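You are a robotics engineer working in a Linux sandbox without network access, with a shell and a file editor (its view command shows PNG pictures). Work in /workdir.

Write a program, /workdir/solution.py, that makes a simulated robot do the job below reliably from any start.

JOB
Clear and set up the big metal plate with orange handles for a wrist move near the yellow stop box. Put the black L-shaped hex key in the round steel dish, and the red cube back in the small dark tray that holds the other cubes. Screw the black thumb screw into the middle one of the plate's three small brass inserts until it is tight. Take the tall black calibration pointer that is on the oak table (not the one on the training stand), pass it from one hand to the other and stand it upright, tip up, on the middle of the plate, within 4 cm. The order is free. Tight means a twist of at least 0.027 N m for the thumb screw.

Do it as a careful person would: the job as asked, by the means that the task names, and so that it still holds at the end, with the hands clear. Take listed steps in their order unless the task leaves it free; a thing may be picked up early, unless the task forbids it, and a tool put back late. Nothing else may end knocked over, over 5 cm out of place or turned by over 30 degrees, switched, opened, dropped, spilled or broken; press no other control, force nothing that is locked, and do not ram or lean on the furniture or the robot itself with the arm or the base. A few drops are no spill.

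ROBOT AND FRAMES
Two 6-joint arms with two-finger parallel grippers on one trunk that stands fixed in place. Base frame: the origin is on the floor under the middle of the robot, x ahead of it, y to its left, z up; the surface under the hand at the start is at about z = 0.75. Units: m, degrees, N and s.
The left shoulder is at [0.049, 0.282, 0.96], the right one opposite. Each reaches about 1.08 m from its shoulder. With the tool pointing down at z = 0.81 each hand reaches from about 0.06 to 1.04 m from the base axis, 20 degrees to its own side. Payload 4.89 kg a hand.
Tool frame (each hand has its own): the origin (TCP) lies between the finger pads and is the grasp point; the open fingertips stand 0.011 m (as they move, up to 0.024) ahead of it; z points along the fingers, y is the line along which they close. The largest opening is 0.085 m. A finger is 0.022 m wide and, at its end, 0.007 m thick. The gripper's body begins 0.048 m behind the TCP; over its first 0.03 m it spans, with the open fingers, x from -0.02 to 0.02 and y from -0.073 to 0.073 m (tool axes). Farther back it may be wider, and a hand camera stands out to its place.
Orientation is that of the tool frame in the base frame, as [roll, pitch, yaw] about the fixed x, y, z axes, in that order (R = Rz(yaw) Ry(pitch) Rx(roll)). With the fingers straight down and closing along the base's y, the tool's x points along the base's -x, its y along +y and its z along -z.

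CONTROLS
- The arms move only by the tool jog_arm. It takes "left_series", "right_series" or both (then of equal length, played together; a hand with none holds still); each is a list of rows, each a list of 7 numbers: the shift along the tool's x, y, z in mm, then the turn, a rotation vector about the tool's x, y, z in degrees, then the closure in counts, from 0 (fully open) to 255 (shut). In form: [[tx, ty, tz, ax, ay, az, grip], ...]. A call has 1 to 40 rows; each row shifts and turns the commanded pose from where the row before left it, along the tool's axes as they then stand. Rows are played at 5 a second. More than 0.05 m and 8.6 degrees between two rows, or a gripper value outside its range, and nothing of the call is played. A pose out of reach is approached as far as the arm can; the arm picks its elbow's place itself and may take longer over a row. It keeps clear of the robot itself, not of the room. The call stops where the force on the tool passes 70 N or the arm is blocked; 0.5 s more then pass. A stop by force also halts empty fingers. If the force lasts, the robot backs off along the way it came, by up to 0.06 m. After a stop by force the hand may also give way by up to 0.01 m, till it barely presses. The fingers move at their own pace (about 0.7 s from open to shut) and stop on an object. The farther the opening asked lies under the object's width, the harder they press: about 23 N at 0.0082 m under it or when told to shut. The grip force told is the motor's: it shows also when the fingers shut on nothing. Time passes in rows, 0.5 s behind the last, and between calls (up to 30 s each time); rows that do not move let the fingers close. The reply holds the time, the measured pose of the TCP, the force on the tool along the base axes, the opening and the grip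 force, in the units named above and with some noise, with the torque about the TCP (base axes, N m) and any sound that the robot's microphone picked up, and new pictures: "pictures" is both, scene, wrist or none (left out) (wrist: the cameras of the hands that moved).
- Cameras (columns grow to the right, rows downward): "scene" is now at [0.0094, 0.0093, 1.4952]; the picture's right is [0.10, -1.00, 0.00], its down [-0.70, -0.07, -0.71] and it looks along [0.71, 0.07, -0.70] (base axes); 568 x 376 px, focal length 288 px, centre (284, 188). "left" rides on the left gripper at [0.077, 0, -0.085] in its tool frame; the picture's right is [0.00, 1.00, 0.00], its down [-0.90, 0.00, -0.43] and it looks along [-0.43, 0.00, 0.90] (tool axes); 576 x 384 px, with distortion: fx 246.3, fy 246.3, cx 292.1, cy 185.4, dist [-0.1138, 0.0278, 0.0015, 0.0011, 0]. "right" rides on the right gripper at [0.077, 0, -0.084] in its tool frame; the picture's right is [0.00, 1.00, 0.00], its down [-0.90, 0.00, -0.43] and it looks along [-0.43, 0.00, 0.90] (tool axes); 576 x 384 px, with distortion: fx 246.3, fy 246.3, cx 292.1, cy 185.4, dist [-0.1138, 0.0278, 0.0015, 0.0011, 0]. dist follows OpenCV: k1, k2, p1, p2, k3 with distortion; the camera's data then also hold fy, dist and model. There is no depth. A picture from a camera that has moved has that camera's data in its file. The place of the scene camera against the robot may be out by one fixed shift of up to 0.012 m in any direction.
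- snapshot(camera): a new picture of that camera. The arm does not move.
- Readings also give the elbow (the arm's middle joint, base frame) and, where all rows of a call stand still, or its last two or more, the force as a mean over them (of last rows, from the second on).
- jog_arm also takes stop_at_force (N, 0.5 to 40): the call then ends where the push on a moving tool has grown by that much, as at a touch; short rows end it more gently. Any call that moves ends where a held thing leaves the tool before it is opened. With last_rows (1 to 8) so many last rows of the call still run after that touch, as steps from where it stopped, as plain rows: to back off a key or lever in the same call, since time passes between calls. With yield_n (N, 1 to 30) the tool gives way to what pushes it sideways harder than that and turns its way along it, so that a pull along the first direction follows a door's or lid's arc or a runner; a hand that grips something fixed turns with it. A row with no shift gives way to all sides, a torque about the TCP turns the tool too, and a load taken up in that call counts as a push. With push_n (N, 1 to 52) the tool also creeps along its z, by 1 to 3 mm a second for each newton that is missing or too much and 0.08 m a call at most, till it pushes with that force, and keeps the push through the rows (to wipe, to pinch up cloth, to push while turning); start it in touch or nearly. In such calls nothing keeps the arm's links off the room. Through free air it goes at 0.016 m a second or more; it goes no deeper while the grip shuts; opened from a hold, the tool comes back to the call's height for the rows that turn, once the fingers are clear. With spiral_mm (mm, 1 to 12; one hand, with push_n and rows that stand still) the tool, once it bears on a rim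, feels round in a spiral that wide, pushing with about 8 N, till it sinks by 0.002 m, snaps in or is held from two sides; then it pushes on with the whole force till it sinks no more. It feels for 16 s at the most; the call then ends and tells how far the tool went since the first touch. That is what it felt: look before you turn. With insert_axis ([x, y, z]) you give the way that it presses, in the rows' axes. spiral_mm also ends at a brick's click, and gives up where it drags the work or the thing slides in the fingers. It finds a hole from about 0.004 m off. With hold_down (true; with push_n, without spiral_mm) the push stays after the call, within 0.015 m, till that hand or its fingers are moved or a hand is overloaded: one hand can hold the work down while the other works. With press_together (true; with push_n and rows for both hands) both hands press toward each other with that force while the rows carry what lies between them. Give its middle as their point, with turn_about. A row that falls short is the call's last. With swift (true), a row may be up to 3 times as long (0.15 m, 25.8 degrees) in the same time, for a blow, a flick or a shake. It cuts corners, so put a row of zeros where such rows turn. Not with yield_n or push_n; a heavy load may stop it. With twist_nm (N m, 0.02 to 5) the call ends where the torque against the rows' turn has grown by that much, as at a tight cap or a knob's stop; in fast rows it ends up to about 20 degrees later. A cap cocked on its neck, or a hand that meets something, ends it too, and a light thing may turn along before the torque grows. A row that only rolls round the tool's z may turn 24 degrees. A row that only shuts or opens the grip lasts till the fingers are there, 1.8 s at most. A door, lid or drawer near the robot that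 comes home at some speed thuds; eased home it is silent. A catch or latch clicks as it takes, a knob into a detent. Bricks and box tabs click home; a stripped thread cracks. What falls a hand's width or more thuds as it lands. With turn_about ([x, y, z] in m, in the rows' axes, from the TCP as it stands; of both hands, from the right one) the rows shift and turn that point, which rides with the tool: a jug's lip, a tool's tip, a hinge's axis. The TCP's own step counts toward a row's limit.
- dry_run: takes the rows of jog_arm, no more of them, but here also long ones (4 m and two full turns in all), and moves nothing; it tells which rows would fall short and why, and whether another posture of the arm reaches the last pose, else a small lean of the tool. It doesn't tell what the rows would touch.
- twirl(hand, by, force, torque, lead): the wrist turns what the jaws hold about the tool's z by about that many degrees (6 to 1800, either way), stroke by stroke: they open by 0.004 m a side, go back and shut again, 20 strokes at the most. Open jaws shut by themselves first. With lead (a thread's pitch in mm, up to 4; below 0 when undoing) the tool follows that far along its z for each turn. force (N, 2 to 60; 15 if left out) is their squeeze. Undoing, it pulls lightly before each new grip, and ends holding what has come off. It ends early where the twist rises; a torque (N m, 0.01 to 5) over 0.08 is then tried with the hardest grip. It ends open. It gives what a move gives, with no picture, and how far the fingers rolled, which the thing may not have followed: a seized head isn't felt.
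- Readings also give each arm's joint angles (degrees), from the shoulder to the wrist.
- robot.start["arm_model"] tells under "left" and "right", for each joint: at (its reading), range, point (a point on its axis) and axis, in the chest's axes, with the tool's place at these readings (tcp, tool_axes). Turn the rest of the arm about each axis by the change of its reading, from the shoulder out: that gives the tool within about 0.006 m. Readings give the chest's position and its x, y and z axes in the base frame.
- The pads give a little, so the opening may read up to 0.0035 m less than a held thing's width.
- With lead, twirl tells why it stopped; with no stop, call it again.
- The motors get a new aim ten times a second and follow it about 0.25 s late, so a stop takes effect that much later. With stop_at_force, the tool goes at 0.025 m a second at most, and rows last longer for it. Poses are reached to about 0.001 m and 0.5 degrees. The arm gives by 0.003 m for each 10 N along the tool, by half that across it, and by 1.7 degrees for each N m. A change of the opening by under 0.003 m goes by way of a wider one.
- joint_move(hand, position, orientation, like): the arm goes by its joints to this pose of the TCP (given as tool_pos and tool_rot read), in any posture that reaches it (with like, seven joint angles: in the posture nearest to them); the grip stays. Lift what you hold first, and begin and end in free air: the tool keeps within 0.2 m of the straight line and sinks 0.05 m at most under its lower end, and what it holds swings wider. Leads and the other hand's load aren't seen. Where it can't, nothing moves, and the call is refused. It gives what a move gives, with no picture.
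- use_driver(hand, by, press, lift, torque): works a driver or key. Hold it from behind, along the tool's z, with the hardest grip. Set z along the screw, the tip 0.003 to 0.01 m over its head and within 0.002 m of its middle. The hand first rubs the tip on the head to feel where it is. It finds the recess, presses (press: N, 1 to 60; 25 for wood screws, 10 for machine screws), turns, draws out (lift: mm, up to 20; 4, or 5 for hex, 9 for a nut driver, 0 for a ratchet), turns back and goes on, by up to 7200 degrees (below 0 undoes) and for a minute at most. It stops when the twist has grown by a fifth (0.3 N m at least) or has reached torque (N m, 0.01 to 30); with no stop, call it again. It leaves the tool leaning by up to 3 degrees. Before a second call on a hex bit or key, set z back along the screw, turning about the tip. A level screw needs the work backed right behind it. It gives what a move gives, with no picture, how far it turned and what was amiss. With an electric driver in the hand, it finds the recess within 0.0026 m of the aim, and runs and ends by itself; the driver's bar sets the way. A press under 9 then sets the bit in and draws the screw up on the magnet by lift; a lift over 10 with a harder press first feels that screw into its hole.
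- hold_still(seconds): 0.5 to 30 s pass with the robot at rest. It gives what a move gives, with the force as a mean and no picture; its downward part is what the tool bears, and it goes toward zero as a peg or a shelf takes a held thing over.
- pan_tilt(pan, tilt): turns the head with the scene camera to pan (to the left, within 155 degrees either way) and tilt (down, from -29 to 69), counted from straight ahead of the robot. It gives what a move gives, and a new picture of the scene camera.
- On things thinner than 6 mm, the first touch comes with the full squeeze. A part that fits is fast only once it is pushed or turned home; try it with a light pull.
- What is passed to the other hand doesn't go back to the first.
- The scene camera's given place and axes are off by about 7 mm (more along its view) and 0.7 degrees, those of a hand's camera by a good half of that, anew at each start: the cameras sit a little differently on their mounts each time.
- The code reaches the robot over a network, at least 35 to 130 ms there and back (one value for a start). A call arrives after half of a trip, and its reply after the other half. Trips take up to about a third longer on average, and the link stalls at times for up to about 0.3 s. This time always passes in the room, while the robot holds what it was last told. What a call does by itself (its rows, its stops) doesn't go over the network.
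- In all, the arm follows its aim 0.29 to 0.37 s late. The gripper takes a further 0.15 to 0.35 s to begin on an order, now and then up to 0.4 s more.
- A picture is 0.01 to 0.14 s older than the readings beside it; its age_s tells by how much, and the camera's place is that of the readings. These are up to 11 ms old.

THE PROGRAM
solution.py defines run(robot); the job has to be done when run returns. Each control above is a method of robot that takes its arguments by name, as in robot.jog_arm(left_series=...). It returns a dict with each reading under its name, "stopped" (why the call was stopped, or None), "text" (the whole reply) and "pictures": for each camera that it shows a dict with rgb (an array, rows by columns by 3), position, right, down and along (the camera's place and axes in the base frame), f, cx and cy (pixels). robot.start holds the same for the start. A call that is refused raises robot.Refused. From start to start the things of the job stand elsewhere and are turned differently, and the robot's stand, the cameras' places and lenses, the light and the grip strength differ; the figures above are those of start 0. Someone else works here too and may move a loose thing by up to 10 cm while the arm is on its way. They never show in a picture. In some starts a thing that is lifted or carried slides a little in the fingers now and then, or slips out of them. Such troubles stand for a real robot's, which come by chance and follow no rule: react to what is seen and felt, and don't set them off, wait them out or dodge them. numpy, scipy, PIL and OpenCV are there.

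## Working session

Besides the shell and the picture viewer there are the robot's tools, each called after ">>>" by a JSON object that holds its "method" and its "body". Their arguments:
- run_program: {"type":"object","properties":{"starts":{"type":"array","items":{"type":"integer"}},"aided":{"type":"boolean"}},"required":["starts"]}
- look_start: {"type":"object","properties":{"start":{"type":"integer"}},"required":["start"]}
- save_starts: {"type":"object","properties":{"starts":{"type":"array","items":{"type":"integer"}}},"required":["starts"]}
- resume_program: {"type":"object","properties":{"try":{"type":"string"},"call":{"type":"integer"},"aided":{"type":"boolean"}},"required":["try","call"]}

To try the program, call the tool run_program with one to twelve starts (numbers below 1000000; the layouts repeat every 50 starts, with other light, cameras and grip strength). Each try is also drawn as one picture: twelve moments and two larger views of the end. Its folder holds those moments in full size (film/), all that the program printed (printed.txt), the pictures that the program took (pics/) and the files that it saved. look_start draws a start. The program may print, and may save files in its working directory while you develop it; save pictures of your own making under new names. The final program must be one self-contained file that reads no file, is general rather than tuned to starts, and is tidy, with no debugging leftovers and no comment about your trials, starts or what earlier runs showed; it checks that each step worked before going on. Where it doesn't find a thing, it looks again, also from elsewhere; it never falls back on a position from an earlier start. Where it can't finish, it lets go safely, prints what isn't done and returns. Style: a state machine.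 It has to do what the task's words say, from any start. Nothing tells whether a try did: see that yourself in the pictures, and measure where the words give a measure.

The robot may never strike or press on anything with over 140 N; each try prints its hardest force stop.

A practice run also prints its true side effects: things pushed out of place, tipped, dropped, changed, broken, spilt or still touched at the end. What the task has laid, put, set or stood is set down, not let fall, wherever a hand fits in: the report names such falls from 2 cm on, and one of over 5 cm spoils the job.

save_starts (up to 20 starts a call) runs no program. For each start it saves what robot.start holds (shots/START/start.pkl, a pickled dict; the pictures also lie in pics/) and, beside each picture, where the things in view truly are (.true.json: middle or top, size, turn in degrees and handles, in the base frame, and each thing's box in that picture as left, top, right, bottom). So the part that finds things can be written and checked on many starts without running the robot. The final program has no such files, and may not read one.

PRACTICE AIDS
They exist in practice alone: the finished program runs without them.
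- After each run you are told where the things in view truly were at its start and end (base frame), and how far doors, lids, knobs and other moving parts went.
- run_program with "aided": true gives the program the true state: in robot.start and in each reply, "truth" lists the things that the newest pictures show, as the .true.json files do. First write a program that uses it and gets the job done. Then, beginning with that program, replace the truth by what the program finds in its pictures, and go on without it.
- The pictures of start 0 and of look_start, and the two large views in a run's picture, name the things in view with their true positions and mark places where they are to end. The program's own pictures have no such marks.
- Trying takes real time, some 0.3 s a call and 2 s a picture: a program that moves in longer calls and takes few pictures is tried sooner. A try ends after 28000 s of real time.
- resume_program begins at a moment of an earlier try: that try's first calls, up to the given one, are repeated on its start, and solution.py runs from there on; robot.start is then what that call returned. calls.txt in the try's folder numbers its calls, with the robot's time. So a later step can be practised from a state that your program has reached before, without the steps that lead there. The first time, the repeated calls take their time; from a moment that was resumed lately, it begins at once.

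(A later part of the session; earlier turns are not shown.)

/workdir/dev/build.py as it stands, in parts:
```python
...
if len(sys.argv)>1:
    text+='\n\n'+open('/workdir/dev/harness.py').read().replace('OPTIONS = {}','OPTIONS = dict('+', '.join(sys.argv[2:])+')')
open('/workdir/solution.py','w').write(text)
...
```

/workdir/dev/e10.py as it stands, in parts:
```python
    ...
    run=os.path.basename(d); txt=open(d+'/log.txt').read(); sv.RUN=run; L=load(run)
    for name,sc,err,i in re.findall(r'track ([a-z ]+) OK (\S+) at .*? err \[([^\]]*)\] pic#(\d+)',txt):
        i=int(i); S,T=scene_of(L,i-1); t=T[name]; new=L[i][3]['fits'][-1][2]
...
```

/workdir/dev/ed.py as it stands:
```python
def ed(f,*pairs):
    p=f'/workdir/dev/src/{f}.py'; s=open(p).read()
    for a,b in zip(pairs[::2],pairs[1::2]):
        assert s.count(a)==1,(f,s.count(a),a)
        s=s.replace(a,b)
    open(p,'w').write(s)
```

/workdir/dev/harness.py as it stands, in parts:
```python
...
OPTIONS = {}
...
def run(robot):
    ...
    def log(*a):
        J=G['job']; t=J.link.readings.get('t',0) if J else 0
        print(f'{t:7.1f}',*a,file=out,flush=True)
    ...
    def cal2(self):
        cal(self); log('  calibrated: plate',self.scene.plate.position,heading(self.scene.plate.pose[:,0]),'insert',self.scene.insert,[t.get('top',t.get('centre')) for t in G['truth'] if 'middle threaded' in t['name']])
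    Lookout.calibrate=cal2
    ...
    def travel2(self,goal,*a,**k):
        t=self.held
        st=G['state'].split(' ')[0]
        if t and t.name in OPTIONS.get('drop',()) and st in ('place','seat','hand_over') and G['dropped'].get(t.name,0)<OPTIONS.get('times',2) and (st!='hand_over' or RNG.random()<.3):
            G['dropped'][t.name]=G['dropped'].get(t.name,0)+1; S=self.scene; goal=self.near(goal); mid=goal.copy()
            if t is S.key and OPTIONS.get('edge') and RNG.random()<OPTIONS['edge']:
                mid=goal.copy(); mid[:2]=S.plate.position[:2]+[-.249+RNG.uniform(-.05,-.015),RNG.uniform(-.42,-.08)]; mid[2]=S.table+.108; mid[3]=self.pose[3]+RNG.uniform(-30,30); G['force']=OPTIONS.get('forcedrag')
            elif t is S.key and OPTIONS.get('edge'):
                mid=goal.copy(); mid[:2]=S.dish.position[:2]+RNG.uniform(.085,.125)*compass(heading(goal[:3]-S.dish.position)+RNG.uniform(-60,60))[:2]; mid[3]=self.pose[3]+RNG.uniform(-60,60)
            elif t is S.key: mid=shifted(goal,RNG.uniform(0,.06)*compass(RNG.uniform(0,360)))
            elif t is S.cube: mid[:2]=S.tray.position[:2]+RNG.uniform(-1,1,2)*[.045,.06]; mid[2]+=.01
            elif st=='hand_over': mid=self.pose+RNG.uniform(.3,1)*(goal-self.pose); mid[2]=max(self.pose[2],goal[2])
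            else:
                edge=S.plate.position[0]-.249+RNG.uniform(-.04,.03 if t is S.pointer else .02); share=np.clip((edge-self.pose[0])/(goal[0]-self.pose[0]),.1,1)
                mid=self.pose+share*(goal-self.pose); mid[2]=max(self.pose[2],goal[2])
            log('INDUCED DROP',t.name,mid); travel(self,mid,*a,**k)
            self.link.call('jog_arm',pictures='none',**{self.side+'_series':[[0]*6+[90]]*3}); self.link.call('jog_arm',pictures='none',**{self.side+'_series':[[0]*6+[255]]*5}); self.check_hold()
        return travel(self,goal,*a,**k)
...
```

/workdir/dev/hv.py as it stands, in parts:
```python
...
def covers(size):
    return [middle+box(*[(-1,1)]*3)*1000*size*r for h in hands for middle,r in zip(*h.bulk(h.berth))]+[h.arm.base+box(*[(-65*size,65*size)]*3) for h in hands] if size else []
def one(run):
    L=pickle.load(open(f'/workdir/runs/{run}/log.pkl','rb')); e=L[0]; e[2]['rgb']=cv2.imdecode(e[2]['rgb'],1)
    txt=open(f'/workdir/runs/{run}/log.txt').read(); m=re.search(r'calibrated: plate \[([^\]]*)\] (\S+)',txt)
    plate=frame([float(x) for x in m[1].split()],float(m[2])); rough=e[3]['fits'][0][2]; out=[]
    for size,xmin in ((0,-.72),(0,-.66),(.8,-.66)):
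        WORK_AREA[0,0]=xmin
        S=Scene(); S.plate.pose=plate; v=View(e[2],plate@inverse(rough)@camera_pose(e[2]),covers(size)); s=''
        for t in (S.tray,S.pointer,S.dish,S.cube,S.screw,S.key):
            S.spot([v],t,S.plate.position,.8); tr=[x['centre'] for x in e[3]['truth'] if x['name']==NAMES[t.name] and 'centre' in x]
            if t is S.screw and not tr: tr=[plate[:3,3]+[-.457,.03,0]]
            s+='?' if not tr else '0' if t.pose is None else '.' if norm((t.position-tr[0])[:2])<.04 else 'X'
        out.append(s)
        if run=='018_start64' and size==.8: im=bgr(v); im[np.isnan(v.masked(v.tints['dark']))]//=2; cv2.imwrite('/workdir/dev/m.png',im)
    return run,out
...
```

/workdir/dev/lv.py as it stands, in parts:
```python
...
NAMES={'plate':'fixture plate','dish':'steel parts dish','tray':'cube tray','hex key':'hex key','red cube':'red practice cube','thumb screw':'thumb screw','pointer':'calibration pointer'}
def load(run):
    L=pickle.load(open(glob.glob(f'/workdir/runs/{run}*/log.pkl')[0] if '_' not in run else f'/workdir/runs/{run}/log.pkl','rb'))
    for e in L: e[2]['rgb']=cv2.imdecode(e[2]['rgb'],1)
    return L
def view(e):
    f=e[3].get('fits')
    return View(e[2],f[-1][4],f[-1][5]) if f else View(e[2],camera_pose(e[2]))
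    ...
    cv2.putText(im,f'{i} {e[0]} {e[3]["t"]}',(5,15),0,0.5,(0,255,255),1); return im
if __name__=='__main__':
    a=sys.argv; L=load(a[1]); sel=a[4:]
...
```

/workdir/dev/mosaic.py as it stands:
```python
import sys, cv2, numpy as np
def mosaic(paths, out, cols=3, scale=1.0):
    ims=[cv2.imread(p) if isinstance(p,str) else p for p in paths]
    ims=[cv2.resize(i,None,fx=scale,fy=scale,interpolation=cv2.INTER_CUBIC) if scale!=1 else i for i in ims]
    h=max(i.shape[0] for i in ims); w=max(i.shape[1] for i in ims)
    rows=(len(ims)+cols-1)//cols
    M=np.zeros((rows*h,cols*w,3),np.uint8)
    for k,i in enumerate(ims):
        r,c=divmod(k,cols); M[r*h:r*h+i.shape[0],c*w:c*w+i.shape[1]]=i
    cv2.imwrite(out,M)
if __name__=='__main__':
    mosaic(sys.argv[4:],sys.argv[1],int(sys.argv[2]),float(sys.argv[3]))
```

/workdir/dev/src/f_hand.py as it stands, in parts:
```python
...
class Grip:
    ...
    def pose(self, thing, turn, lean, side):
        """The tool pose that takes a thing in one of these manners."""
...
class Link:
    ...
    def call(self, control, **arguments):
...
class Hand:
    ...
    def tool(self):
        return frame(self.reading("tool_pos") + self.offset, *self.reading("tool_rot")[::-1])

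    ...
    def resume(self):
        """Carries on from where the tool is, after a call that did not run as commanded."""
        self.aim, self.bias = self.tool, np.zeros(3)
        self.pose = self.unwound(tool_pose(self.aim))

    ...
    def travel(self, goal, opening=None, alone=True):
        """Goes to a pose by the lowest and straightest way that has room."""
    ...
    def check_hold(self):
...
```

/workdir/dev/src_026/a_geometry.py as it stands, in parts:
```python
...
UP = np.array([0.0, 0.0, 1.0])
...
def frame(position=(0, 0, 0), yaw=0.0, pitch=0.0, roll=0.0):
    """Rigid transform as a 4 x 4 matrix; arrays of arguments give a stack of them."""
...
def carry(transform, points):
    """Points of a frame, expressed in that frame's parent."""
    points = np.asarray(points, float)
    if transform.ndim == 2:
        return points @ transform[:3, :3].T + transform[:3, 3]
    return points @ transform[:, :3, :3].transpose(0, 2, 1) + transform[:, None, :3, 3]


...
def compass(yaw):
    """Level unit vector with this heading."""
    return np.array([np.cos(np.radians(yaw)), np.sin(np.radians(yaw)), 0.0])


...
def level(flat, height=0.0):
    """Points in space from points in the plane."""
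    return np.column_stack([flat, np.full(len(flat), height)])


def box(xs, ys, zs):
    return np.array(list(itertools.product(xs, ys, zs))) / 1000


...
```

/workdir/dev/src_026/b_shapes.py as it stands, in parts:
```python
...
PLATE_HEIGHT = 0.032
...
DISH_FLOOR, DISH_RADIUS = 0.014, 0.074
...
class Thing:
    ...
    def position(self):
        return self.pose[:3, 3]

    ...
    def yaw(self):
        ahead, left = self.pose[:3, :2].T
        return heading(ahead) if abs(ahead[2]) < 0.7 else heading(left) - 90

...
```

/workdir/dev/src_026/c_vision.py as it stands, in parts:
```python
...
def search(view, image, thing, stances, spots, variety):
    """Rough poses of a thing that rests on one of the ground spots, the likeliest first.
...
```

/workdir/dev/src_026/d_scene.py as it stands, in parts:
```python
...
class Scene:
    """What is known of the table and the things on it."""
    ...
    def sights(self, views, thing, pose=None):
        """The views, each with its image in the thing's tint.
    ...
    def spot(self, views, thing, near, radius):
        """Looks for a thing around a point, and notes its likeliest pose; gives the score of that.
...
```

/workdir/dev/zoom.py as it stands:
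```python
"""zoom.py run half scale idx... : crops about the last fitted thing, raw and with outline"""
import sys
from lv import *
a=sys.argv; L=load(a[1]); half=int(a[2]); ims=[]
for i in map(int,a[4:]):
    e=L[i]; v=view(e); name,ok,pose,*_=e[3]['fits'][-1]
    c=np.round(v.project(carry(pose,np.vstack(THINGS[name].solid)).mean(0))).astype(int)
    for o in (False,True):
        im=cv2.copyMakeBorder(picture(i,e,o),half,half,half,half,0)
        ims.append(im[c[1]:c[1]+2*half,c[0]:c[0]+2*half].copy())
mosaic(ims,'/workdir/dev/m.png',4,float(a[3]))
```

```bash
cd /workdir/dev && cat > respot.py <<'EOF'
"""respot.py run name first last : repeats the logged spot calls of a thing on pictures first..last"""
import re
from lv import *
np.set_printoptions(precision=3,suppress=True,linewidth=170)
def replay(run,name,first,last,quiet=False):
    L=load(run); S=Scene(); T={t.name:t for t in S.things}; t=T[name]; out=[]
    lines=open(f'/workdir/runs/{run}/log.txt').read().split('\n')
    plate=[l for l in lines if 'calibrated: plate' in l][0]; v=[float(x) for x in re.findall(r'-?\d+\.?\d*(?:e-?\d+)?',plate.split('plate')[1])]
    S.plate.pose=frame(v[:3],v[3])
    calls=[(int(re.search(r'pic#(\d+)',l)[1]),int(re.search(r'spot(\d?)',l)[1] or 1),l) for l in lines if re.search(r'spot\d? '+name,l)]
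    for i,e in enumerate(L):
        for n,ok,pose,st,*_ in e[3].get('fits',[]):
            if n not in(name,'plate') and pose is not None: T[n].pose,T[n].stance=pose,st
        for p,k,l in calls:
            if p+k-1==i and first<=p<=last and L[p][1]!='scene':
                tr=[x for x in e[3].get('truth',[]) if x['name']==NAMES[name] and 'centre' in x]
                if not tr: continue
                c=np.array(tr[0]['centre']); views=[view(L[j]) for j in range(p,p+k)]; t.pose=None
                s=S.spot(views,t,c,.13 if k==1 else .04)
                pts=np.vstack(t.solid); err=None if t.pose is None else ((carry(t.pose,(pts.min(0)+pts.max(0))/2)-c)*1000).round()
                old=re.search(r'(OK|NO) (\S+).*?(yaw.*\]|true)',l)
                out.append((s,err))
                if not quiet: print(run,p,k,f'{s:.2f}',t.pose is not None and f'{t.yaw:.0f} {t.stance}{" P"*t.propped}',err,'| was',old[2],re.sub(' +',' ',old[3]))
    return out
if __name__=='__main__':
    a=sys.argv; replay(a[1],a[2],int(a[3]),int(a[4]))
EOF
python3 - <<'EOF'
from ed import ed
ed('d_scene',
'''        Left out is what could be taken for the thing, and the dish if it may overhang this pose.
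''',
'''        Left out is what could be taken for the thing, and what may overhang it at this pose.
''',
'''        if pose is not None and self.dish.pose is not None:
            if carry(pose, np.vstack(thing.solid))[:, 2].max() < self.table + DISH_FLOOR:
                covers.append(carry(self.dish.pose, self.dish.seen[0]))
''',
'''        if pose is not None and thing in (self.key, self.screw):
            top = carry(pose, np.vstack(thing.solid))[:, 2].max() - self.table
            if top < PLATE_HEIGHT:
                covers.append(carry(self.plate.pose, PLATE_SLAB))
            if top < DISH_FLOOR and self.dish.pose is not None:
                covers.append(carry(self.dish.pose, self.dish.seen[0]))
''')
ed('b_shapes',
'''INSERT_ROW = ''','''PLATE_SLAB = box((-249, 249), (-398, 398), (22, 32))     # it stands on feet
INSERT_ROW = ''')
EOF
python3 respot.py 027_start210 "hex key" 36 43; python3 respot.py 028_start263 "thumb screw" 71 91; for r in 026_start151 026_start152 024_start164 024_start166 024_start167; do echo $r; grep -E "spot.? hex|nowhere" ../runs/$r/log.txt | grep -m1 -B40 nowhere | head -40 | sed 's/  */ /g' | cut -c1-130 | awk 'NR%4==1'| head -5; done
```

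```text
027_start210 36 1 0.72 2 upright [-20.  30.   1.] | was 0.59 yaw 2 flipped err [-19.2 -0.3 0.5]
027_start210 37 1 0.68 2 upright [-22.  30.   1.] | was 0.54 yaw 2 upright err [-23.2 30. 0.5]
027_start210 37 3 0.60 2 upright [-22.  30.   1.] | was 0.52 yaw 1 hooked err [-24.7 12.2 8.5]
027_start210 40 1 0.68 2 flipped [-19.  -1.   1.] | was 0.57 yaw 2 flipped err [-19.3 -0.9 0.5]
027_start210 41 1 0.68 2 upright [-21.  30.   1.] | was 0.54 yaw 2 upright err [-23.2 30. 0.5]
027_start210 41 3 0.61 2 upright [-23.  30.   1.] | was 0.50 yaw 1 hooked err [-25.1 12.2 8.5]
028_start263 71 1 0.69 20 leaning [-11.  -3.   0.] | was 0.71 yaw 21 leaning err [-11.6 -3.2 0.2]
028_start263 72 1 0.77 24 leaning [-13.  -4.   0.] | was 0.89 yaw 13 leaning err [-12.8 -2.3 0.2]
028_start263 72 3 0.75 -168 leaning [1. 1. 0.] | was 0.82 yaw -166 leaning err [0.5 1. 0.2]
028_start263 75 1 0.77 -2 upright [-7.  0.  5.] | was 0.86 yaw 6 leaning err [-13.4 -1.5 0.2]
028_start263 75 3 0.73 -170 leaning [1. 0. 0.] | was 0.78 yaw -165 leaning err [0.6 0.8 0.2]
028_start263 78 1 0.78 24 leaning [-12.  -4.   0.] | was 0.85 yaw 7 leaning err [-13.1 -1.7 0.2]
028_start263 78 3 0.70 -172 leaning [1. 0. 0.] | was 0.80 yaw -167 leaning err [0.3 0.5 0.2]
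028_start263 81 1 0.82 -2 upright [-7. -0.  5.] | was 0.86 yaw 8 leaning err [-13.2 -2. 0.2]
028_start263 81 2 0.69 -261 leaning [-4. -7.  0.] | was 0.71 yaw -176 leaning err [ 0.1 -0.5 0.2]
028_start263 83 1 0.75 9 leaning [-13.  -2.   0.] | was 0.85 yaw 21 leaning err [-12.5 -3.5 0.2]
028_start263 83 2 0.74 -262 leaning [-4. -8.  0.] | was 0.78 yaw 177 head down err [-6.4 -1.9 5.4]
028_start263 85 1 0.80 1 upright [-7. -0.  5.] | was 0.88 yaw 19 leaning err [-13. -3.1 0.2]
028_start263 85 1 0.80 1 upright [-7. -0.  5.] | was 0.88 yaw 17 leaning err [-13.1 -2.8 0.2]
028_start263 89 1 0.66 5 upright [-7. -2.  4.] | was 0.73 yaw 24 leaning err [-13.2 -5.2 -0.8]
028_start263 89 3 0.68 -157 leaning [ 0.  1. -1.] | was 0.74 yaw -139 leaning err [-1.2 2.3 -0.8]
026_start151
 78.2 spot hex key OK 0.71 at [ 0.8702 -0.1331 0.7844] yaw -90 upright err [ 0.2 -3.1 0.4] pic#12 cpu 1.5
 182.9 spot hex key OK 0.47 at [ 0.6725 -0.2743 0.7524] yaw 94 flipped err [ 9.5 -67.3 -17.6] pic#30 cpu 1.0
 201.7 spot hex key OK 0.47 at [ 0.2323 -0.3656 0.7524] yaw 90 upright err [-433.7 -157.6 -17.6] pic#34 cpu 0.7
 218.5 spot hex key NO 0.30 true [ 0.664 -0.208 0.77 ] pic#38 cpu 0.6
 240.0 spot hex key NO 0.36 true [ 0.665 -0.208 0.77 ] pic#42 cpu 0.6
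026_start152
 80.7 spot hex key OK 0.57 at [ 0.9204 -0.0814 0.7843] yaw -90 upright err [ 0.4 -1.4 0.3] pic#12 cpu 2.0
 208.9 spot hex key NO 0.40 true [ 0.72 -0.115 0.752] pic#30 cpu 0.8
 232.3 spot hex key NO 0.36 true None pic#34 cpu 0.8
 254.0 spot hex key OK 0.47 at [ 0.7144 -0.0889 0.7523] yaw -82 upright err [-5.6 26.1 0.3] pic#38 cpu 0.5
 268.5 spot hex key NO 0.36 at [ 0.7194 -0.1163 0.7523] yaw -82 upright err [-0.6 -1.3 0.3] pic#42 cpu 0.4
024_start164
 272.6 spot3 hex key OK 0.74 at [ 0.6723 -0.2808 0.7522] yaw -52 upright err [0.3 0.2 0.2] pic#45 cpu 2.4
 347.8 spot3 hex key OK 0.72 at [ 0.6732 -0.2815 0.7522] yaw -54 upright err [ 0.2 -0.5 0.2] pic#53 cpu 2.3
 454.1 spot hex key OK 0.92 at [ 0.6652 -0.2861 0.7522] yaw -56 upright err [ 0.2 -0.1 0.2] pic#66 cpu 0.5
 505.5 spot hex key OK 0.55 at [ 0.6683 -0.276 0.7522] yaw -51 upright err [0.3 0. 0.2] pic#75 cpu 0.7
 535.9 spot hex key OK 0.51 at [ 0.7232 -0.2914 0.7522] yaw -180 flipped err [ 55.2 -15.4 0.2] pic#80 cpu 0.8
024_start166
 80.8 spot hex key OK 0.52 at [ 0.914 -0.1783 0.7843] yaw -91 upright err [-6. 1.7 0.3] pic#12 cpu 1.6
 215.8 spot hex key OK 0.94 at [ 0.7248 -0.0548 0.7843] yaw -90 upright err [-0.2 -0.8 0.3] pic#31 cpu 0.5
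 310.4 spot hex key OK 0.90 at [ 0.6972 -0.1089 0.7523] yaw -131 upright err [-0.8 0.1 0.3] pic#43 cpu 0.6
 421.9 spot hex key NO 0.40 true [ 0.725 -0.189 0.823] pic#56 cpu 0.9
 447.1 spot hex key NO 0.00 true [ 0.725 -0.189 0.823] pic#60 cpu 0.7
024_start167
 120.2 spot hex key OK 0.92 at [ 0.87 -0.1302 0.7844] yaw -90 upright err [-0. -0.2 0.4] pic#22 cpu 0.5
 214.3 spot hex key OK 0.98 at [ 0.5826 -0.084 0.7524] yaw -76 flipped err [0.6 0. 0.4] pic#32 cpu 0.2
 321.3 spot3 hex key OK 0.66 at [ 0.6731 -0.3244 0.7524] yaw -69 upright err [ 0.1 -0.4 0.4] pic#43 cpu 2.5
 368.7 spot hex key OK 0.68 at [ 0.6738 -0.3237 0.7524] yaw -70 upright err [-0.2 0.3 0.4] pic#51 cpu 0.6
 392.8 spot hex key NO 0.37 at [0.2317 0.3026 0.7524] yaw -90 flipped err [-442.3 626.6 0.4] pic#56 cpu 0.7
```

```bash
cd /workdir && python3 dev/zoom.py 027_start210 70 2 x 36 37 38 39 2>&1 | tail -1; python3 dev/zoom.py 027_start210 70 2 36 37 38 39
```

```text
ValueError: invalid literal for int() with base 10: 'x'
```

View /workdir/dev/m.png

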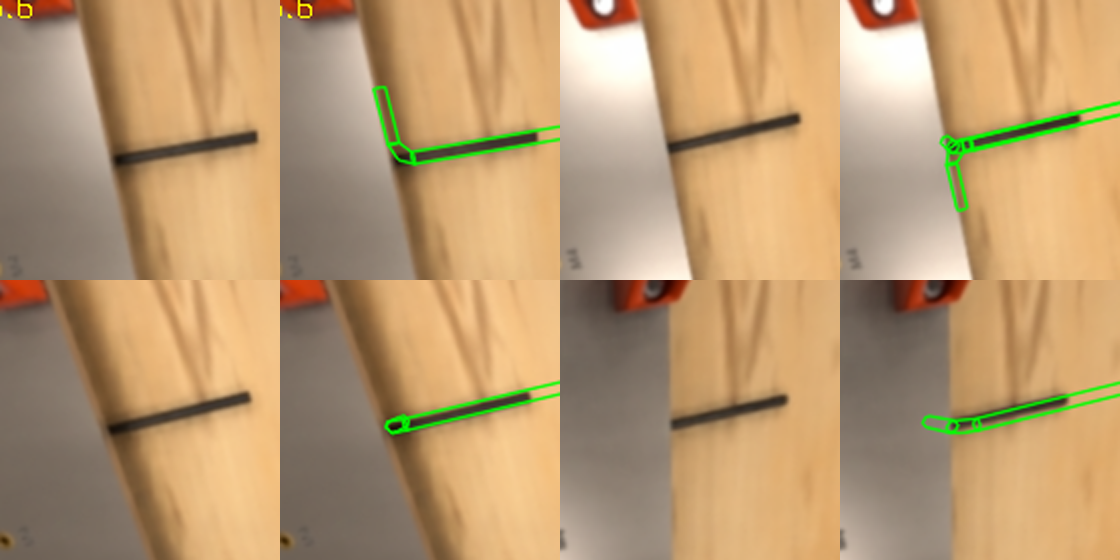

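```bash
cd /workdir/dev && python3 - <<'EOF'
from ed import ed
ed('d_scene',
'''    def sights(self, views, thing, pose=None):
        """The views, each with its image in the thing's tint.

        Left out is what could be taken for the thing, and what may overhang it at this pose.
''',
'''    def sights(self, views, thing, pose=None):
        """The views, each with its image in the thing's tint.

        Left out is what could be taken for the thing, and what may overhang it at this pose.
''',
'''        if pose is not None and thing in (self.key, self.screw):
            top = carry(pose, np.vstack(thing.solid))[:, 2].max() - self.table
            if top < PLATE_HEIGHT:
                covers.append(carry(self.plate.pose, PLATE_SLAB))
            if top < DISH_FLOOR and self.dish.pose is not None:
                covers.append(carry(self.dish.pose, self.dish.seen[0]))
''',
'''        top = np.inf if pose is None else carry(pose, np.vstack(thing.solid))[:, 2].max()
        if thing is self.key and top < self.table + DISH_FLOOR:
            covers.append(carry(self.plate.pose, PLATE_SLAB))
            covers += [] if self.dish.pose is None else [carry(self.dish.pose, self.dish.seen[0])]
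''',
'''        for stance, guess in search(*sights[0], thing, stances, spots, 3 * len(views)):
''',
'''        guesses = search(*sights[0], thing, stances, spots, 3 * len(views))
        if thing is self.key:   # it is flat enough to slide partly out of sight
            guesses += search(*self.sights(views, thing, frame(self.table * UP))[0], thing,
                              stances[:2], level(spots[:, :2], self.table), 2)
        for stance, guess in guesses:
''')
EOF
python3 respot.py 027_start210 "hex key" 36 60;  python3 respot.py 026_start152 "hex key" 28 45; python3 respot.py 024_start164 "hex key" 43 84;  python3 respot.py 024_start167 "hex key" 41 60; python3 respot.py 027_start154 "hex key" 26 60
```

```text
027_start210 36 1 0.73 2 upright [-1. 30.  1.] | was 0.59 yaw 2 flipped err [-19.2 -0.3 0.5]
027_start210 37 1 0.70 2 upright [-1. 31.  1.] | was 0.54 yaw 2 upright err [-23.2 30. 0.5]
027_start210 37 3 0.67 2 upright [-0. 31.  1.] | was 0.52 yaw 1 hooked err [-24.7 12.2 8.5]
027_start210 40 1 0.71 2 upright [-1. 30.  1.] | was 0.57 yaw 2 flipped err [-19.3 -0.9 0.5]
027_start210 41 1 0.70 2 upright [-1. 31.  1.] | was 0.54 yaw 2 upright err [-23.2 30. 0.5]
027_start210 41 3 0.68 2 upright [-1. 31.  1.] | was 0.50 yaw 1 hooked err [-25.1 12.2 8.5]
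027_start210 45 1 0.19 False None | was 0.47 yaw -90 flipped err [-405.3 361.8 0.5]
027_start210 46 1 0.61 -135 upright [-48.  12.   1.] | was 0.35 yaw -90 flipped err [-405.3 361.8 0.5]
027_start210 48 1 0.00 False None | was 0.18 true
027_start210 51 1 0.51 -90 flipped [ 4. 60.  1.] | was 0.33 true
027_start210 52 1 0.74 2 flipped [-17.  -0.   1.] | was 0.57 yaw 2 upright err [-17.9 29.6 0.5]
027_start210 53 1 0.75 2 upright [-1. 31.  1.] | was 0.63 yaw 90 upright err [ 7.5 -28.5 0.5]
027_start210 54 1 0.74 2 flipped [-17.   0.   1.] | was 0.57 yaw -178 flipped err [-43.1 29.3 0.5]
027_start210 55 1 0.72 2 upright [ 0. 31.  1.] | was 0.53 yaw 2 upright err [-15.2 29.9 0.5]
027_start210 56 1 0.74 2 upright [-21.  30.   1.] | was 0.68 yaw -178 upright PROPPED err [-23.5 -0.1 11.7]
027_start210 56 3 0.75 2 upright [-1. 31.  1.] | was 0.60 yaw 2 upright err [-21.2 30. 0.5]
027_start210 59 1 0.72 1 upright [-20.  30.   1.] | was 0.00 true
027_start210 60 1 0.28 False None | was 0.52 yaw -90 flipped err [-404.1 -210.9 0.5]
026_start152 29 1 0.17 False None | was 0.22 yaw 0 upright err [-43.7 18.1 0.3]
026_start152 30 1 0.22 False None | was 0.40 true
026_start152 32 1 0.00 False None | was 0.37 yaw 51 upright err [-446.1 553.8 0.3]
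026_start152 37 1 0.26 False None | was 0.38 true
026_start152 38 1 0.64 -82 upright [-2. -1.  0.] | was 0.47 yaw -82 upright err [-5.6 26.1 0.3]
026_start152 39 1 0.40 False None | was 0.47 yaw -82 upright err [-0.7 -0.8 0.3]
026_start152 39 2 0.54 -82 upright P [-1. -1.  5.] | was 0.61 yaw -82 upright err [-0.5 -0.4 0.3]
026_start152 41 1 0.63 -83 upright P [-1. -1.  4.] | was 0.71 yaw -82 upright err [-0.6 -1.3 0.3]
026_start152 42 1 0.27 False None | was 0.36 yaw -82 upright err [-0.6 -1.3 0.3]
026_start152 43 1 0.59 -82 upright [-1.  1.  0.] | was 0.41 true
026_start152 44 1 0.40 False None | was 0.52 yaw -90 flipped err [-437.3 -153.2 0.3]
026_start152 45 1 0.80 -82 upright [0. 1. 0.] | was 0.45 yaw -90 flipped err [-441. -297.6 0.3]
024_start164 44 1 0.68 -52 upright [0. 0. 0.] | was 0.72 yaw -52 upright err [0.5 0. 0.2]
024_start164 45 1 0.68 -52 upright [0. 0. 0.] | was 0.75 yaw -52 upright err [0.3 0.1 0.2]
024_start164 45 3 0.67 -52 upright [0. 0. 0.] | was 0.74 yaw -52 upright err [0.3 0.2 0.2]
024_start164 49 1 0.65 -53 upright [ 0. -0.  0.] | was 0.78 yaw -53 upright err [ 0.3 -0. 0.2]
024_start164 49 3 0.65 -53 upright [ 0. -0.  0.] | was 0.72 yaw -53 upright err [ 0.1 -0.3 0.2]
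024_start164 53 1 0.67 -54 upright [ 0. -1.  0.] | was 0.76 yaw -54 upright err [ 0.2 -0.5 0.2]
024_start164 53 3 0.67 -54 upright [ 0. -0.  0.] | was 0.72 yaw -54 upright err [ 0.2 -0.5 0.2]
024_start164 57 1 0.70 -54 upright [ 0. -0.  0.] | was 0.78 yaw -54 upright err [ 0.3 -0.3 0.2]
024_start164 57 3 0.68 -54 upright [ 0. -0.  0.] | was 0.74 yaw -54 upright err [ 0.4 -0.3 0.2]
024_start164 61 1 0.97 -55 upright [-0. -0.  0.] | was 0.94 yaw -55 upright err [-0.2 -0.3 0.2]
024_start164 66 1 0.93 -56 upright [ 0. -0.  0.] | was 0.92 yaw -56 upright err [ 0.2 -0.1 0.2]
024_start164 71 1 0.44 -51 upright [0. 0. 0.] | was 0.56 yaw -51 upright err [ 0.2 -0. 0.2]
024_start164 71 3 0.51 -52 upright [-0. -1.  0.] | was 0.53 yaw -51 upright err [0.2 0. 0.2]
024_start164 74 1 0.43 -51 upright [-25.  32.   0.] | was 0.54 yaw -51 upright err [-0.1 0.3 0.2]
024_start164 75 1 0.50 -51 upright [ 0. -0.  0.] | was 0.55 yaw -51 upright err [0.3 0. 0.2]
024_start164 75 3 0.54 -51 upright [ 0. -0.  0.] | was 0.54 yaw -51 upright err [0.3 0. 0.2]
024_start164 79 1 0.00 False None | was 0.39 yaw 50 upright err [-402.1 719.3 0.2]
024_start164 80 1 0.40 False None | was 0.51 yaw -180 flipped err [ 55.2 -15.4 0.2]
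024_start164 81 1 0.57 -51 upright [ 1. -0.  0.] | was 0.57 yaw -52 upright err [ 0.1 -0.6 0.2]
024_start164 82 1 0.62 -51 upright [ 0. -0.  0.] | was 0.63 yaw -51 upright err [ 0.2 -0.5 0.2]
024_start164 82 3 0.61 -52 upright [-0. -1.  0.] | was 0.59 yaw -51 upright err [ 0.2 -0.4 0.2]
024_start167 43 1 0.61 -69 upright [-3. -1. 32.] | was 0.72 yaw -69 upright err [ 0.3 -0.2 0.4]
024_start167 43 3 0.49 -68 upright [ 0. -0.  0.] | was 0.66 yaw -69 upright err [ 0.1 -0.4 0.4]
024_start167 47 1 0.56 -70 upright [-3.  2. 32.] | was 0.67 yaw -70 upright err [-0.2 0.5 0.4]
024_start167 47 3 0.49 -69 upright [-0.  0.  0.] | was 0.56 yaw -69 upright err [-0. 0.4 0.4]
024_start167 50 1 0.47 -78 upright [-5.  4. 32.] | was 0.63 yaw -70 upright err [-0.1 0.2 0.4]
024_start167 51 1 0.56 -69 upright [-3.  2. 32.] | was 0.68 yaw -70 upright err [-0.2 0.3 0.4]
024_start167 51 3 0.48 -69 upright [-0.  0.  0.] | was 0.55 yaw -69 upright err [-0.1 0.4 0.4]
024_start167 55 1 0.00 False None | was 0.42 yaw -90 flipped err [-442.3 626.6 0.4]
024_start167 56 1 0.00 False None | was 0.37 yaw -90 flipped err [-442.3 626.6 0.4]
024_start167 57 1 0.41 False None | was 0.50 yaw -180 flipped err [ 56.1 -17.6 0.4]
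024_start167 58 1 0.55 -70 upright P [-0.  1.  3.] | was 0.63 yaw -70 upright err [0. 0.3 0.4]
024_start167 59 1 0.56 -69 upright [-4.  2. 32.] | was 0.67 yaw -69 upright err [-0.2 0.2 0.4]
024_start167 59 3 0.48 -69 upright [0. 0. 0.] | was 0.55 yaw -69 upright err [0. 0.2 0.4]
027_start154 27 1 0.98 -118 flipped [ 0. -1.  0.] | was 0.98 yaw -118 flipped err [ 0.2 -0.6 0.3]
027_start154 32 1 0.93 -118 flipped [0. 0. 0.] | was 0.93 yaw -118 flipped err [0.3 0.2 0.3]
027_start154 37 1 0.98 -177 flipped [-0. -0.  0.] | was 0.98 yaw -177 flipped err [-0.3 -0.2 0.3]
027_start154 38 1 0.95 -177 flipped [-0. -0.  0.] | was 0.95 yaw -177 flipped err [-0.4 -0.1 0.3]
027_start154 43 1 0.97 120 upright [-0. -0.  0.] | was 0.97 yaw 120 upright err [-0.2 -0.1 0.3]
027_start154 45 1 0.98 120 upright [ 0. -0.  0.] | was 0.98 yaw 120 upright err [ 0. -0.2 0.3]
027_start154 46 1 0.97 120 upright [0. 0. 0.] | was 0.97 yaw 120 upright err [0.1 0.1 0.3]
027_start154 51 1 0.44 158 upright [ 4.  0. 14.] | was 0.44 yaw 158 upright err [ 3.6 0.4 14.3]
027_start154 51 3 0.44 158 upright P [2. 1. 6.] | was 0.38 yaw 158 upright err [ 3.6 0.4 14.3]
027_start154 54 1 0.49 156 upright [ 2. -1. 14.] | was 0.49 yaw 156 upright err [ 1.8 -1. 14.3]
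027_start154 55 1 0.41 False None | was 0.41 yaw 156 upright err [ 1.8 -1. 14.3]
027_start154 57 1 0.57 158 upright [-2.  0. 14.] | was 0.57 yaw 158 upright err [-1.9 0.4 14.3]
027_start154 57 3 0.46 159 upright [-2.  1. 14.] | was 0.46 yaw 159 upright err [-1.7 0.6 14.3]
027_start154 60 1 0.00 False None | was 0.38 true
```

```bash
cd /workdir/dev && cp src_026/d_scene.py src_026/b_shapes.py src/ && python3 - <<'EOF'
s=open('harness.py').read()
old="""            log('INDUCED DROP',t.name,mid); travel(self,mid,*a,**k)
"""
new="""            if OPTIONS.get('moving') and t is not S.key and t is not S.cube and st!='hand_over':
                d=compass(RNG.uniform(-35,35)); mid=goal.copy(); mid[2]=goal[2]+.008
                mid[:2]=np.array([S.plate.position[0]-.249-RNG.uniform(*OPTIONS['moving']),S.plate.position[1]+RNG.uniform(-.12,.03)])-.04*d[:2]
                log('INDUCED MOVING DROP',t.name,mid); travel(self,mid,*a,**k)
                row=(30*self.tool[:3,:3].T@d).tolist()+[0,0,0]
                self.link.call('jog_arm',pictures='none',**{self.side+'_series':[row+[255]]+[row+[60]]*3}); self.link.call('hold_still',seconds=1); self.resume(); self.check_hold()
            log('INDUCED DROP',t.name,mid); travel(self,mid,*a,**k)
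"""
assert old in s
open('harness.py','w').write(s.replace(old,new))
EOF
cd .. && python3 dev/build.py dev "only=['thumb screw']" "drop=['thumb screw']" times=4 "moving=(0.0,0.04)" notwirl=1
```

```text
1928 lines
```

>>> {"method": "run_program", "body": {"starts": [263,202,208,211], "aided": true}}

```text
start 263: the program ran to its end; ended at 577 s after 259 calls; force stops 0; side effects: thumb screw tipped; picture: runs/029_start263/film.png
truly, at the start (base frame, m): hex key middle [0.87, -0.08, 0.784], turned -90.0 degrees; parts dish top [0.488, -0.272, 0.764], turned 148.0 degrees; red practice cube middle [0.85, 0.09, 0.797], turned -90.0 degrees; cube tray top [0.562, 0.285, 0.752], turned -90.0 degrees; calibration pointer middle [0.416, 0.05, 0.818], turned -23.0 degrees; fixture plate middle [0.907, 0.09, 0.785], turned -90.0 degrees; yellow box stop release knob middle [0.735, 0.297, 0.874], turned to -0.0 degrees (shut 0.0, open 40.0); yellow stop box middle [0.735, 0.304, 0.823], turned -90.0 degrees; yellow practice cube middle [0.581, 0.323, 0.768], turned -91.0 degrees; blue practice cube middle [0.543, 0.285, 0.768], turned -90.0 degrees; black practice cube middle [0.581, 0.285, 0.768], turned -89.0 degrees; green practice cube middle [0.543, 0.247, 0.768], turned -88.0 degrees; steel parts dish middle [0.488, -0.272, 0.771], turned 148.0 degrees; cube tray middle [0.562, 0.285, 0.758], turned -90.0 degrees; thumb screw middle [0.45, 0.12, 0.764], turned -90.0 degrees
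truly, at the end (base frame, m): hex key middle [0.87, -0.08, 0.784], turned -90.0 degrees; parts dish top [0.488, -0.272, 0.764], turned 148.0 degrees; red practice cube middle [0.85, 0.09, 0.797], turned -90.0 degrees; cube tray top [0.562, 0.285, 0.752], turned -90.0 degrees; calibration pointer middle [0.416, 0.05, 0.818], turned -23.0 degrees; fixture plate middle [0.907, 0.09, 0.785], turned -90.0 degrees; turntable power switch middle [0.352, -0.75, 0.823], turned to 0.0 degrees (shut 0.0, open 60.0); turntable mode switch middle [0.352, -0.805, 0.823], turned to 0.0 degrees (shut 0.0, open 60.0); steel parts dish middle [0.488, -0.272, 0.771], turned 148.0 degrees; yellow practice cube middle [0.581, 0.323, 0.768], turned -91.0 degrees; turntable speed switch middle [0.352, -0.86, 0.823], turned to 0.0 degrees (shut 0.0, open 60.0); blue practice cube middle [0.543, 0.285, 0.768], turned -90.0 degrees
truly, parts that move: yellow box stop release knob turns from 0 (shut) to 40 (open) degrees: -0 at the start, -0 to -0 on the way, -0 at the end; turntable mode switch turns from 0 (shut) to 60 (open) degrees: 0 at the start, 0 to 0 on the way, 0 at the end; yellow box stop button slides from 0 (shut) to 5 (open) mm: -0 at the start, -0 to -0 on the way, -0 at the end; turntable disc turns from 0 (shut) to 360 (open) degrees: 0 at the start, 0 to 0 on the way, 0 at the end; turntable power switch turns from 0 (shut) to 60 (open) degrees: 0 at the start, 0 to 0 on the way, 0 at the end; laptop enter key slides from 0 (shut) to 1 (open) mm: -0 at the start, -0 to -0 on the way, -0 at the end; laptop lid turns from 0 (shut) to 113 (open) degrees: 113.1 at the start, 113.1 to 113.1 on the way, 113.1 at the end; laptop space key slides from 0 (shut) to 1 (open) mm: -0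 at the start, -0 to -0 on the way, -0 at the end
SEAT: the thumb screw slipped out of the left hand
SEAT: the thumb screw slipped out of the right hand
PICK: the thumb screw is no longer where it was
PICK: the left hand fell short: out of reach
PICK: the thumb screw is no longer where it was
PICK: the left hand fell short: out of reach
PICK: no room to take the thumb screw
PICK: the thumb screw is no longer where it was
PICK: the thumb screw is no longer where it was
PICK: the thumb screw is no longer where it was
Not done: thumb screw.

start 202: the program ran to its end; ended at 499 s after 251 calls; force stops 0; side effects: none; picture: runs/029_start202/film.png
truly, at the start (base frame, m): hex key middle [0.92, -0.08, 0.784], turned -90.0 degrees; parts dish top [0.579, -0.323, 0.764], turned 34.0 degrees; red practice cube middle [0.9, 0.09, 0.797], turned -90.0 degrees; cube tray top [0.612, 0.285, 0.752], turned -90.0 degrees; calibration pointer middle [0.476, -0.007, 0.818], turned 24.0 degrees; fixture plate middle [0.957, 0.09, 0.785], turned -90.0 degrees; yellow box stop release knob middle [0.785, 0.296, 0.874], turned to -0.0 degrees (shut 0.0, open 40.0); yellow practice cube middle [0.631, 0.323, 0.768], turned -91.0 degrees; yellow stop box middle [0.785, 0.304, 0.823], turned -90.0 degrees; black practice cube middle [0.631, 0.285, 0.768], turned -89.0 degrees; blue practice cube middle [0.593, 0.285, 0.768], turned -90.0 degrees; green practice cube middle [0.593, 0.247, 0.768], turned -88.0 degrees; cube tray middle [0.612, 0.285, 0.758], turned -90.0 degrees; steel parts dish middle [0.579, -0.323, 0.771], turned 34.0 degrees; thumb screw middle [0.5, 0.12, 0.764], turned -90.0 degrees
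truly, at the end (base frame, m): hex key middle [0.92, -0.08, 0.784], turned -90.0 degrees; parts dish top [0.579, -0.323, 0.764], turned 34.0 degrees; red practice cube middle [0.9, 0.09, 0.797], turned -90.0 degrees; cube tray top [0.612, 0.285, 0.752], turned -90.0 degrees; middle threaded brass insert middle [0.779, 0.027, 0.778], turned -90.0 degrees; calibration pointer middle [0.476, -0.007, 0.818], turned 24.0 degrees; fixture plate middle [0.957, 0.09, 0.785], turned -90.0 degrees; turntable power switch middle [0.402, -0.75, 0.823], turned to 0.0 degrees (shut 0.0, open 60.0); turntable mode switch middle [0.402, -0.805, 0.823], turned to 0.0 degrees (shut 0.0, open 60.0); steel parts dish middle [0.579, -0.323, 0.771], turned 34.0 degrees; turntable speed switch middle [0.402, -0.86, 0.823], turned to 0.0 degrees (shut 0.0, open 60.0)
truly, parts that move: yellow box stop release knob turns from 0 (shut) to 40 (open) degrees: -0 at the start, -0 to -0 on the way, -0 at the end; turntable power switch turns from 0 (shut) to 60 (open) degrees: 0 at the start, 0 to 0 on the way, 0 at the end; yellow box stop button slides from 0 (shut) to 5 (open) mm: -0 at the start, -0 to -0 on the way, -0 at the end; mouse wheel turns from 0 (shut) to 360 (open) degrees: -0 at the start, -0 to -0 on the way, -0 at the end; laptop enter key slides from 0 (shut) to 1 (open) mm: -0 at the start, -0 to -0 on the way, -0 at the end; turntable mode switch turns from 0 (shut) to 60 (open) degrees: 0 at the start, 0 to 0 on the way, 0 at the end; turntable speed switch turns from 0 (shut) to 60 (open) degrees: 0 at the start, 0 to 0 on the way, 0 at the end
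SEAT: the thumb screw slipped out of the left hand
SEAT: the thumb screw slipped out of the left hand
SEAT: the thumb screw slipped out of the left hand
SEAT: the thumb screw slipped out of the right hand
All done.

start 208: the program ran to its end; ended at 574 s after 305 calls; force stops 0; side effects: none; picture: runs/029_start208/film.png
truly, at the start (base frame, m): hex key middle [0.82, -0.08, 0.784], turned -90.0 degrees; parts dish top [0.319, -0.256, 0.764], turned 179.0 degrees; red practice cube middle [0.8, 0.09, 0.797], turned -90.0 degrees; cube tray top [0.512, 0.285, 0.752], turned -90.0 degrees; middle threaded brass insert middle [0.679, 0.027, 0.778], turned -90.0 degrees; calibration pointer middle [0.432, -0.038, 0.818], turned 138.0 degrees; fixture plate middle [0.857, 0.09, 0.785], turned -90.0 degrees; yellow box stop release knob middle [0.685, 0.297, 0.874], turned to -0.0 degrees (shut 0.0, open 40.0); yellow stop box middle [0.685, 0.304, 0.823], turned -90.0 degrees; yellow practice cube middle [0.531, 0.323, 0.768], turned -91.0 degrees; black practice cube middle [0.531, 0.285, 0.768], turned -89.0 degrees; blue practice cube middle [0.493, 0.285, 0.768], turned -90.0 degrees; green practice cube middle [0.493, 0.247, 0.768], turned -88.0 degrees; cube tray middle [0.512, 0.285, 0.758], turned -90.0 degrees; thumb screw middle [0.4, 0.12, 0.764], turned -90.0 degrees; steel parts dish middle [0.319, -0.256, 0.771], turned 179.0 degrees
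truly, at the end (base frame, m): hex key middle [0.82, -0.08, 0.784], turned -90.0 degrees; parts dish top [0.319, -0.256, 0.764], turned 179.0 degrees; red practice cube middle [0.8, 0.09, 0.797], turned -90.0 degrees; cube tray top [0.512, 0.285, 0.752], turned -90.0 degrees; middle threaded brass insert middle [0.679, 0.027, 0.778], turned -90.0 degrees; calibration pointer middle [0.432, -0.038, 0.818], turned 138.0 degrees; fixture plate middle [0.857, 0.09, 0.785], turned -90.0 degrees; turntable power switch middle [0.302, -0.75, 0.823], turned to 0.0 degrees (shut 0.0, open 60.0); turntable mode switch middle [0.302, -0.805, 0.823], turned to 0.0 degrees (shut 0.0, open 60.0); yellow practice cube middle [0.531, 0.323, 0.768], turned -91.0 degrees; blue practice cube middle [0.493, 0.285, 0.768], turned -90.0 degrees; steel parts dish middle [0.319, -0.256, 0.771], turned 179.0 degrees; black practice cube middle [0.531, 0.285, 0.768], turned -89.0 degrees; cube tray middle [0.512, 0.285, 0.758], turned -90.0 degrees; yellow box stop release knob middle [0.685, 0.297, 0.874], turned to -0.0 degrees (shut 0.0, open 40.0); green practice cube middle [0.493, 0.247, 0.768], turned -88.0 degrees
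truly, parts that move: yellow box stop release knob turns from 0 (shut) to 40 (open) degrees: -0 at the start, -0 to -0 on the way, -0 at the end; turntable power switch turns from 0 (shut) to 60 (open) degrees: 0 at the start, 0 to 0 on the way, 0 at the end; turntable mode switch turns from 0 (shut) to 60 (open) degrees: 0 at the start, 0 to 0 on the way, 0 at the end; turntable disc turns from 0 (shut) to 360 (open) degrees: 0 at the start, 0 to 0 on the way, 0 at the end; yellow box stop button slides from 0 (shut) to 5 (open) mm: -0 at the start, -0 to -0 on the way, -0 at the end
SEAT: the thumb screw slipped out of the left hand
SEAT: the thumb screw slipped out of the right hand
SEAT: the thumb screw slipped out of the left hand
SEAT: the thumb screw slipped out of the left hand
PICK: the fingers met something on the way to the thumb screw
All done.

start 211: the program ran to its end; ended at 529 s after 261 calls; force stops 0; side effects: none; picture: runs/029_start211/film.png
truly, at the start (base frame, m): hex key middle [0.82, -0.13, 0.784], turned -90.0 degrees; parts dish top [0.412, -0.461, 0.764], turned 109.0 degrees; red practice cube middle [0.8, 0.04, 0.797], turned -90.0 degrees; cube tray top [0.512, 0.235, 0.752], turned -90.0 degrees; calibration pointer middle [0.468, -0.028, 0.818], turned -18.0 degrees; fixture plate middle [0.857, 0.04, 0.785], turned -90.0 degrees; yellow box stop release knob middle [0.685, 0.247, 0.874], turned to -0.0 degrees (shut 0.0, open 40.0); yellow stop box middle [0.685, 0.254, 0.823], turned -90.0 degrees; green practice cube middle [0.493, 0.197, 0.768], turned -88.0 degrees; black practice cube middle [0.531, 0.235, 0.768], turned -89.0 degrees; blue practice cube middle [0.493, 0.235, 0.768],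 turned -90.0 degrees; yellow practice cube middle [0.531, 0.273, 0.768], turned -91.0 degrees; cube tray middle [0.512, 0.235, 0.758], turned -90.0 degrees; thumb screw middle [0.4, 0.07, 0.764], turned -90.0 degrees; steel parts dish middle [0.412, -0.461, 0.771], turned 109.0 degrees
truly, at the end (base frame, m): hex key middle [0.82, -0.13, 0.784], turned -90.0 degrees; parts dish top [0.412, -0.461, 0.764], turned 109.0 degrees; red practice cube middle [0.8, 0.04, 0.797], turned -90.0 degrees; cube tray top [0.512, 0.235, 0.752], turned -90.0 degrees; middle threaded brass insert middle [0.679, -0.023, 0.778], turned -90.0 degrees; calibration pointer middle [0.468, -0.028, 0.818], turned -18.0 degrees; fixture plate middle [0.857, 0.04, 0.785], turned -90.0 degrees; steel parts dish middle [0.412, -0.461, 0.771], turned 109.0 degrees; turntable power switch middle [0.302, -0.8, 0.823], turned to 0.0 degrees (shut 0.0, open 60.0); yellow practice cube middle [0.531, 0.273, 0.768], turned -91.0 degrees; turntable mode switch middle [0.302, -0.855, 0.823], turned to 0.0 degrees (shut 0.0, open 60.0)
truly, parts that move: yellow box stop release knob turns from 0 (shut) to 40 (open) degrees: -0 at the start, -0 to -0 on the way, -0 at the end; yellow box stop button slides from 0 (shut) to 5 (open) mm: -0 at the start, -0 to -0 on the way, -0 at the end; turntable disc turns from 0 (shut) to 360 (open) degrees: 0 at the start, 0 to 0 on the way, 0 at the end; turntable power switch turns from 0 (shut) to 60 (open) degrees: 0 at the start, 0 to 0 on the way, 0 at the end; mouse wheel turns from 0 (shut) to 360 (open) degrees: -0 at the start, -0 to -0 on the way, -0 at the end; turntable mode switch turns from 0 (shut) to 60 (open) degrees: 0 at the start, 0 to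 0 on the way, 0 at the end
SEAT: the thumb screw slipped out of the left hand
SEAT: the thumb screw slipped out of the left hand
SEAT: the thumb screw slipped out of the right hand
SEAT: the thumb screw slipped out of the right hand
All done.
```

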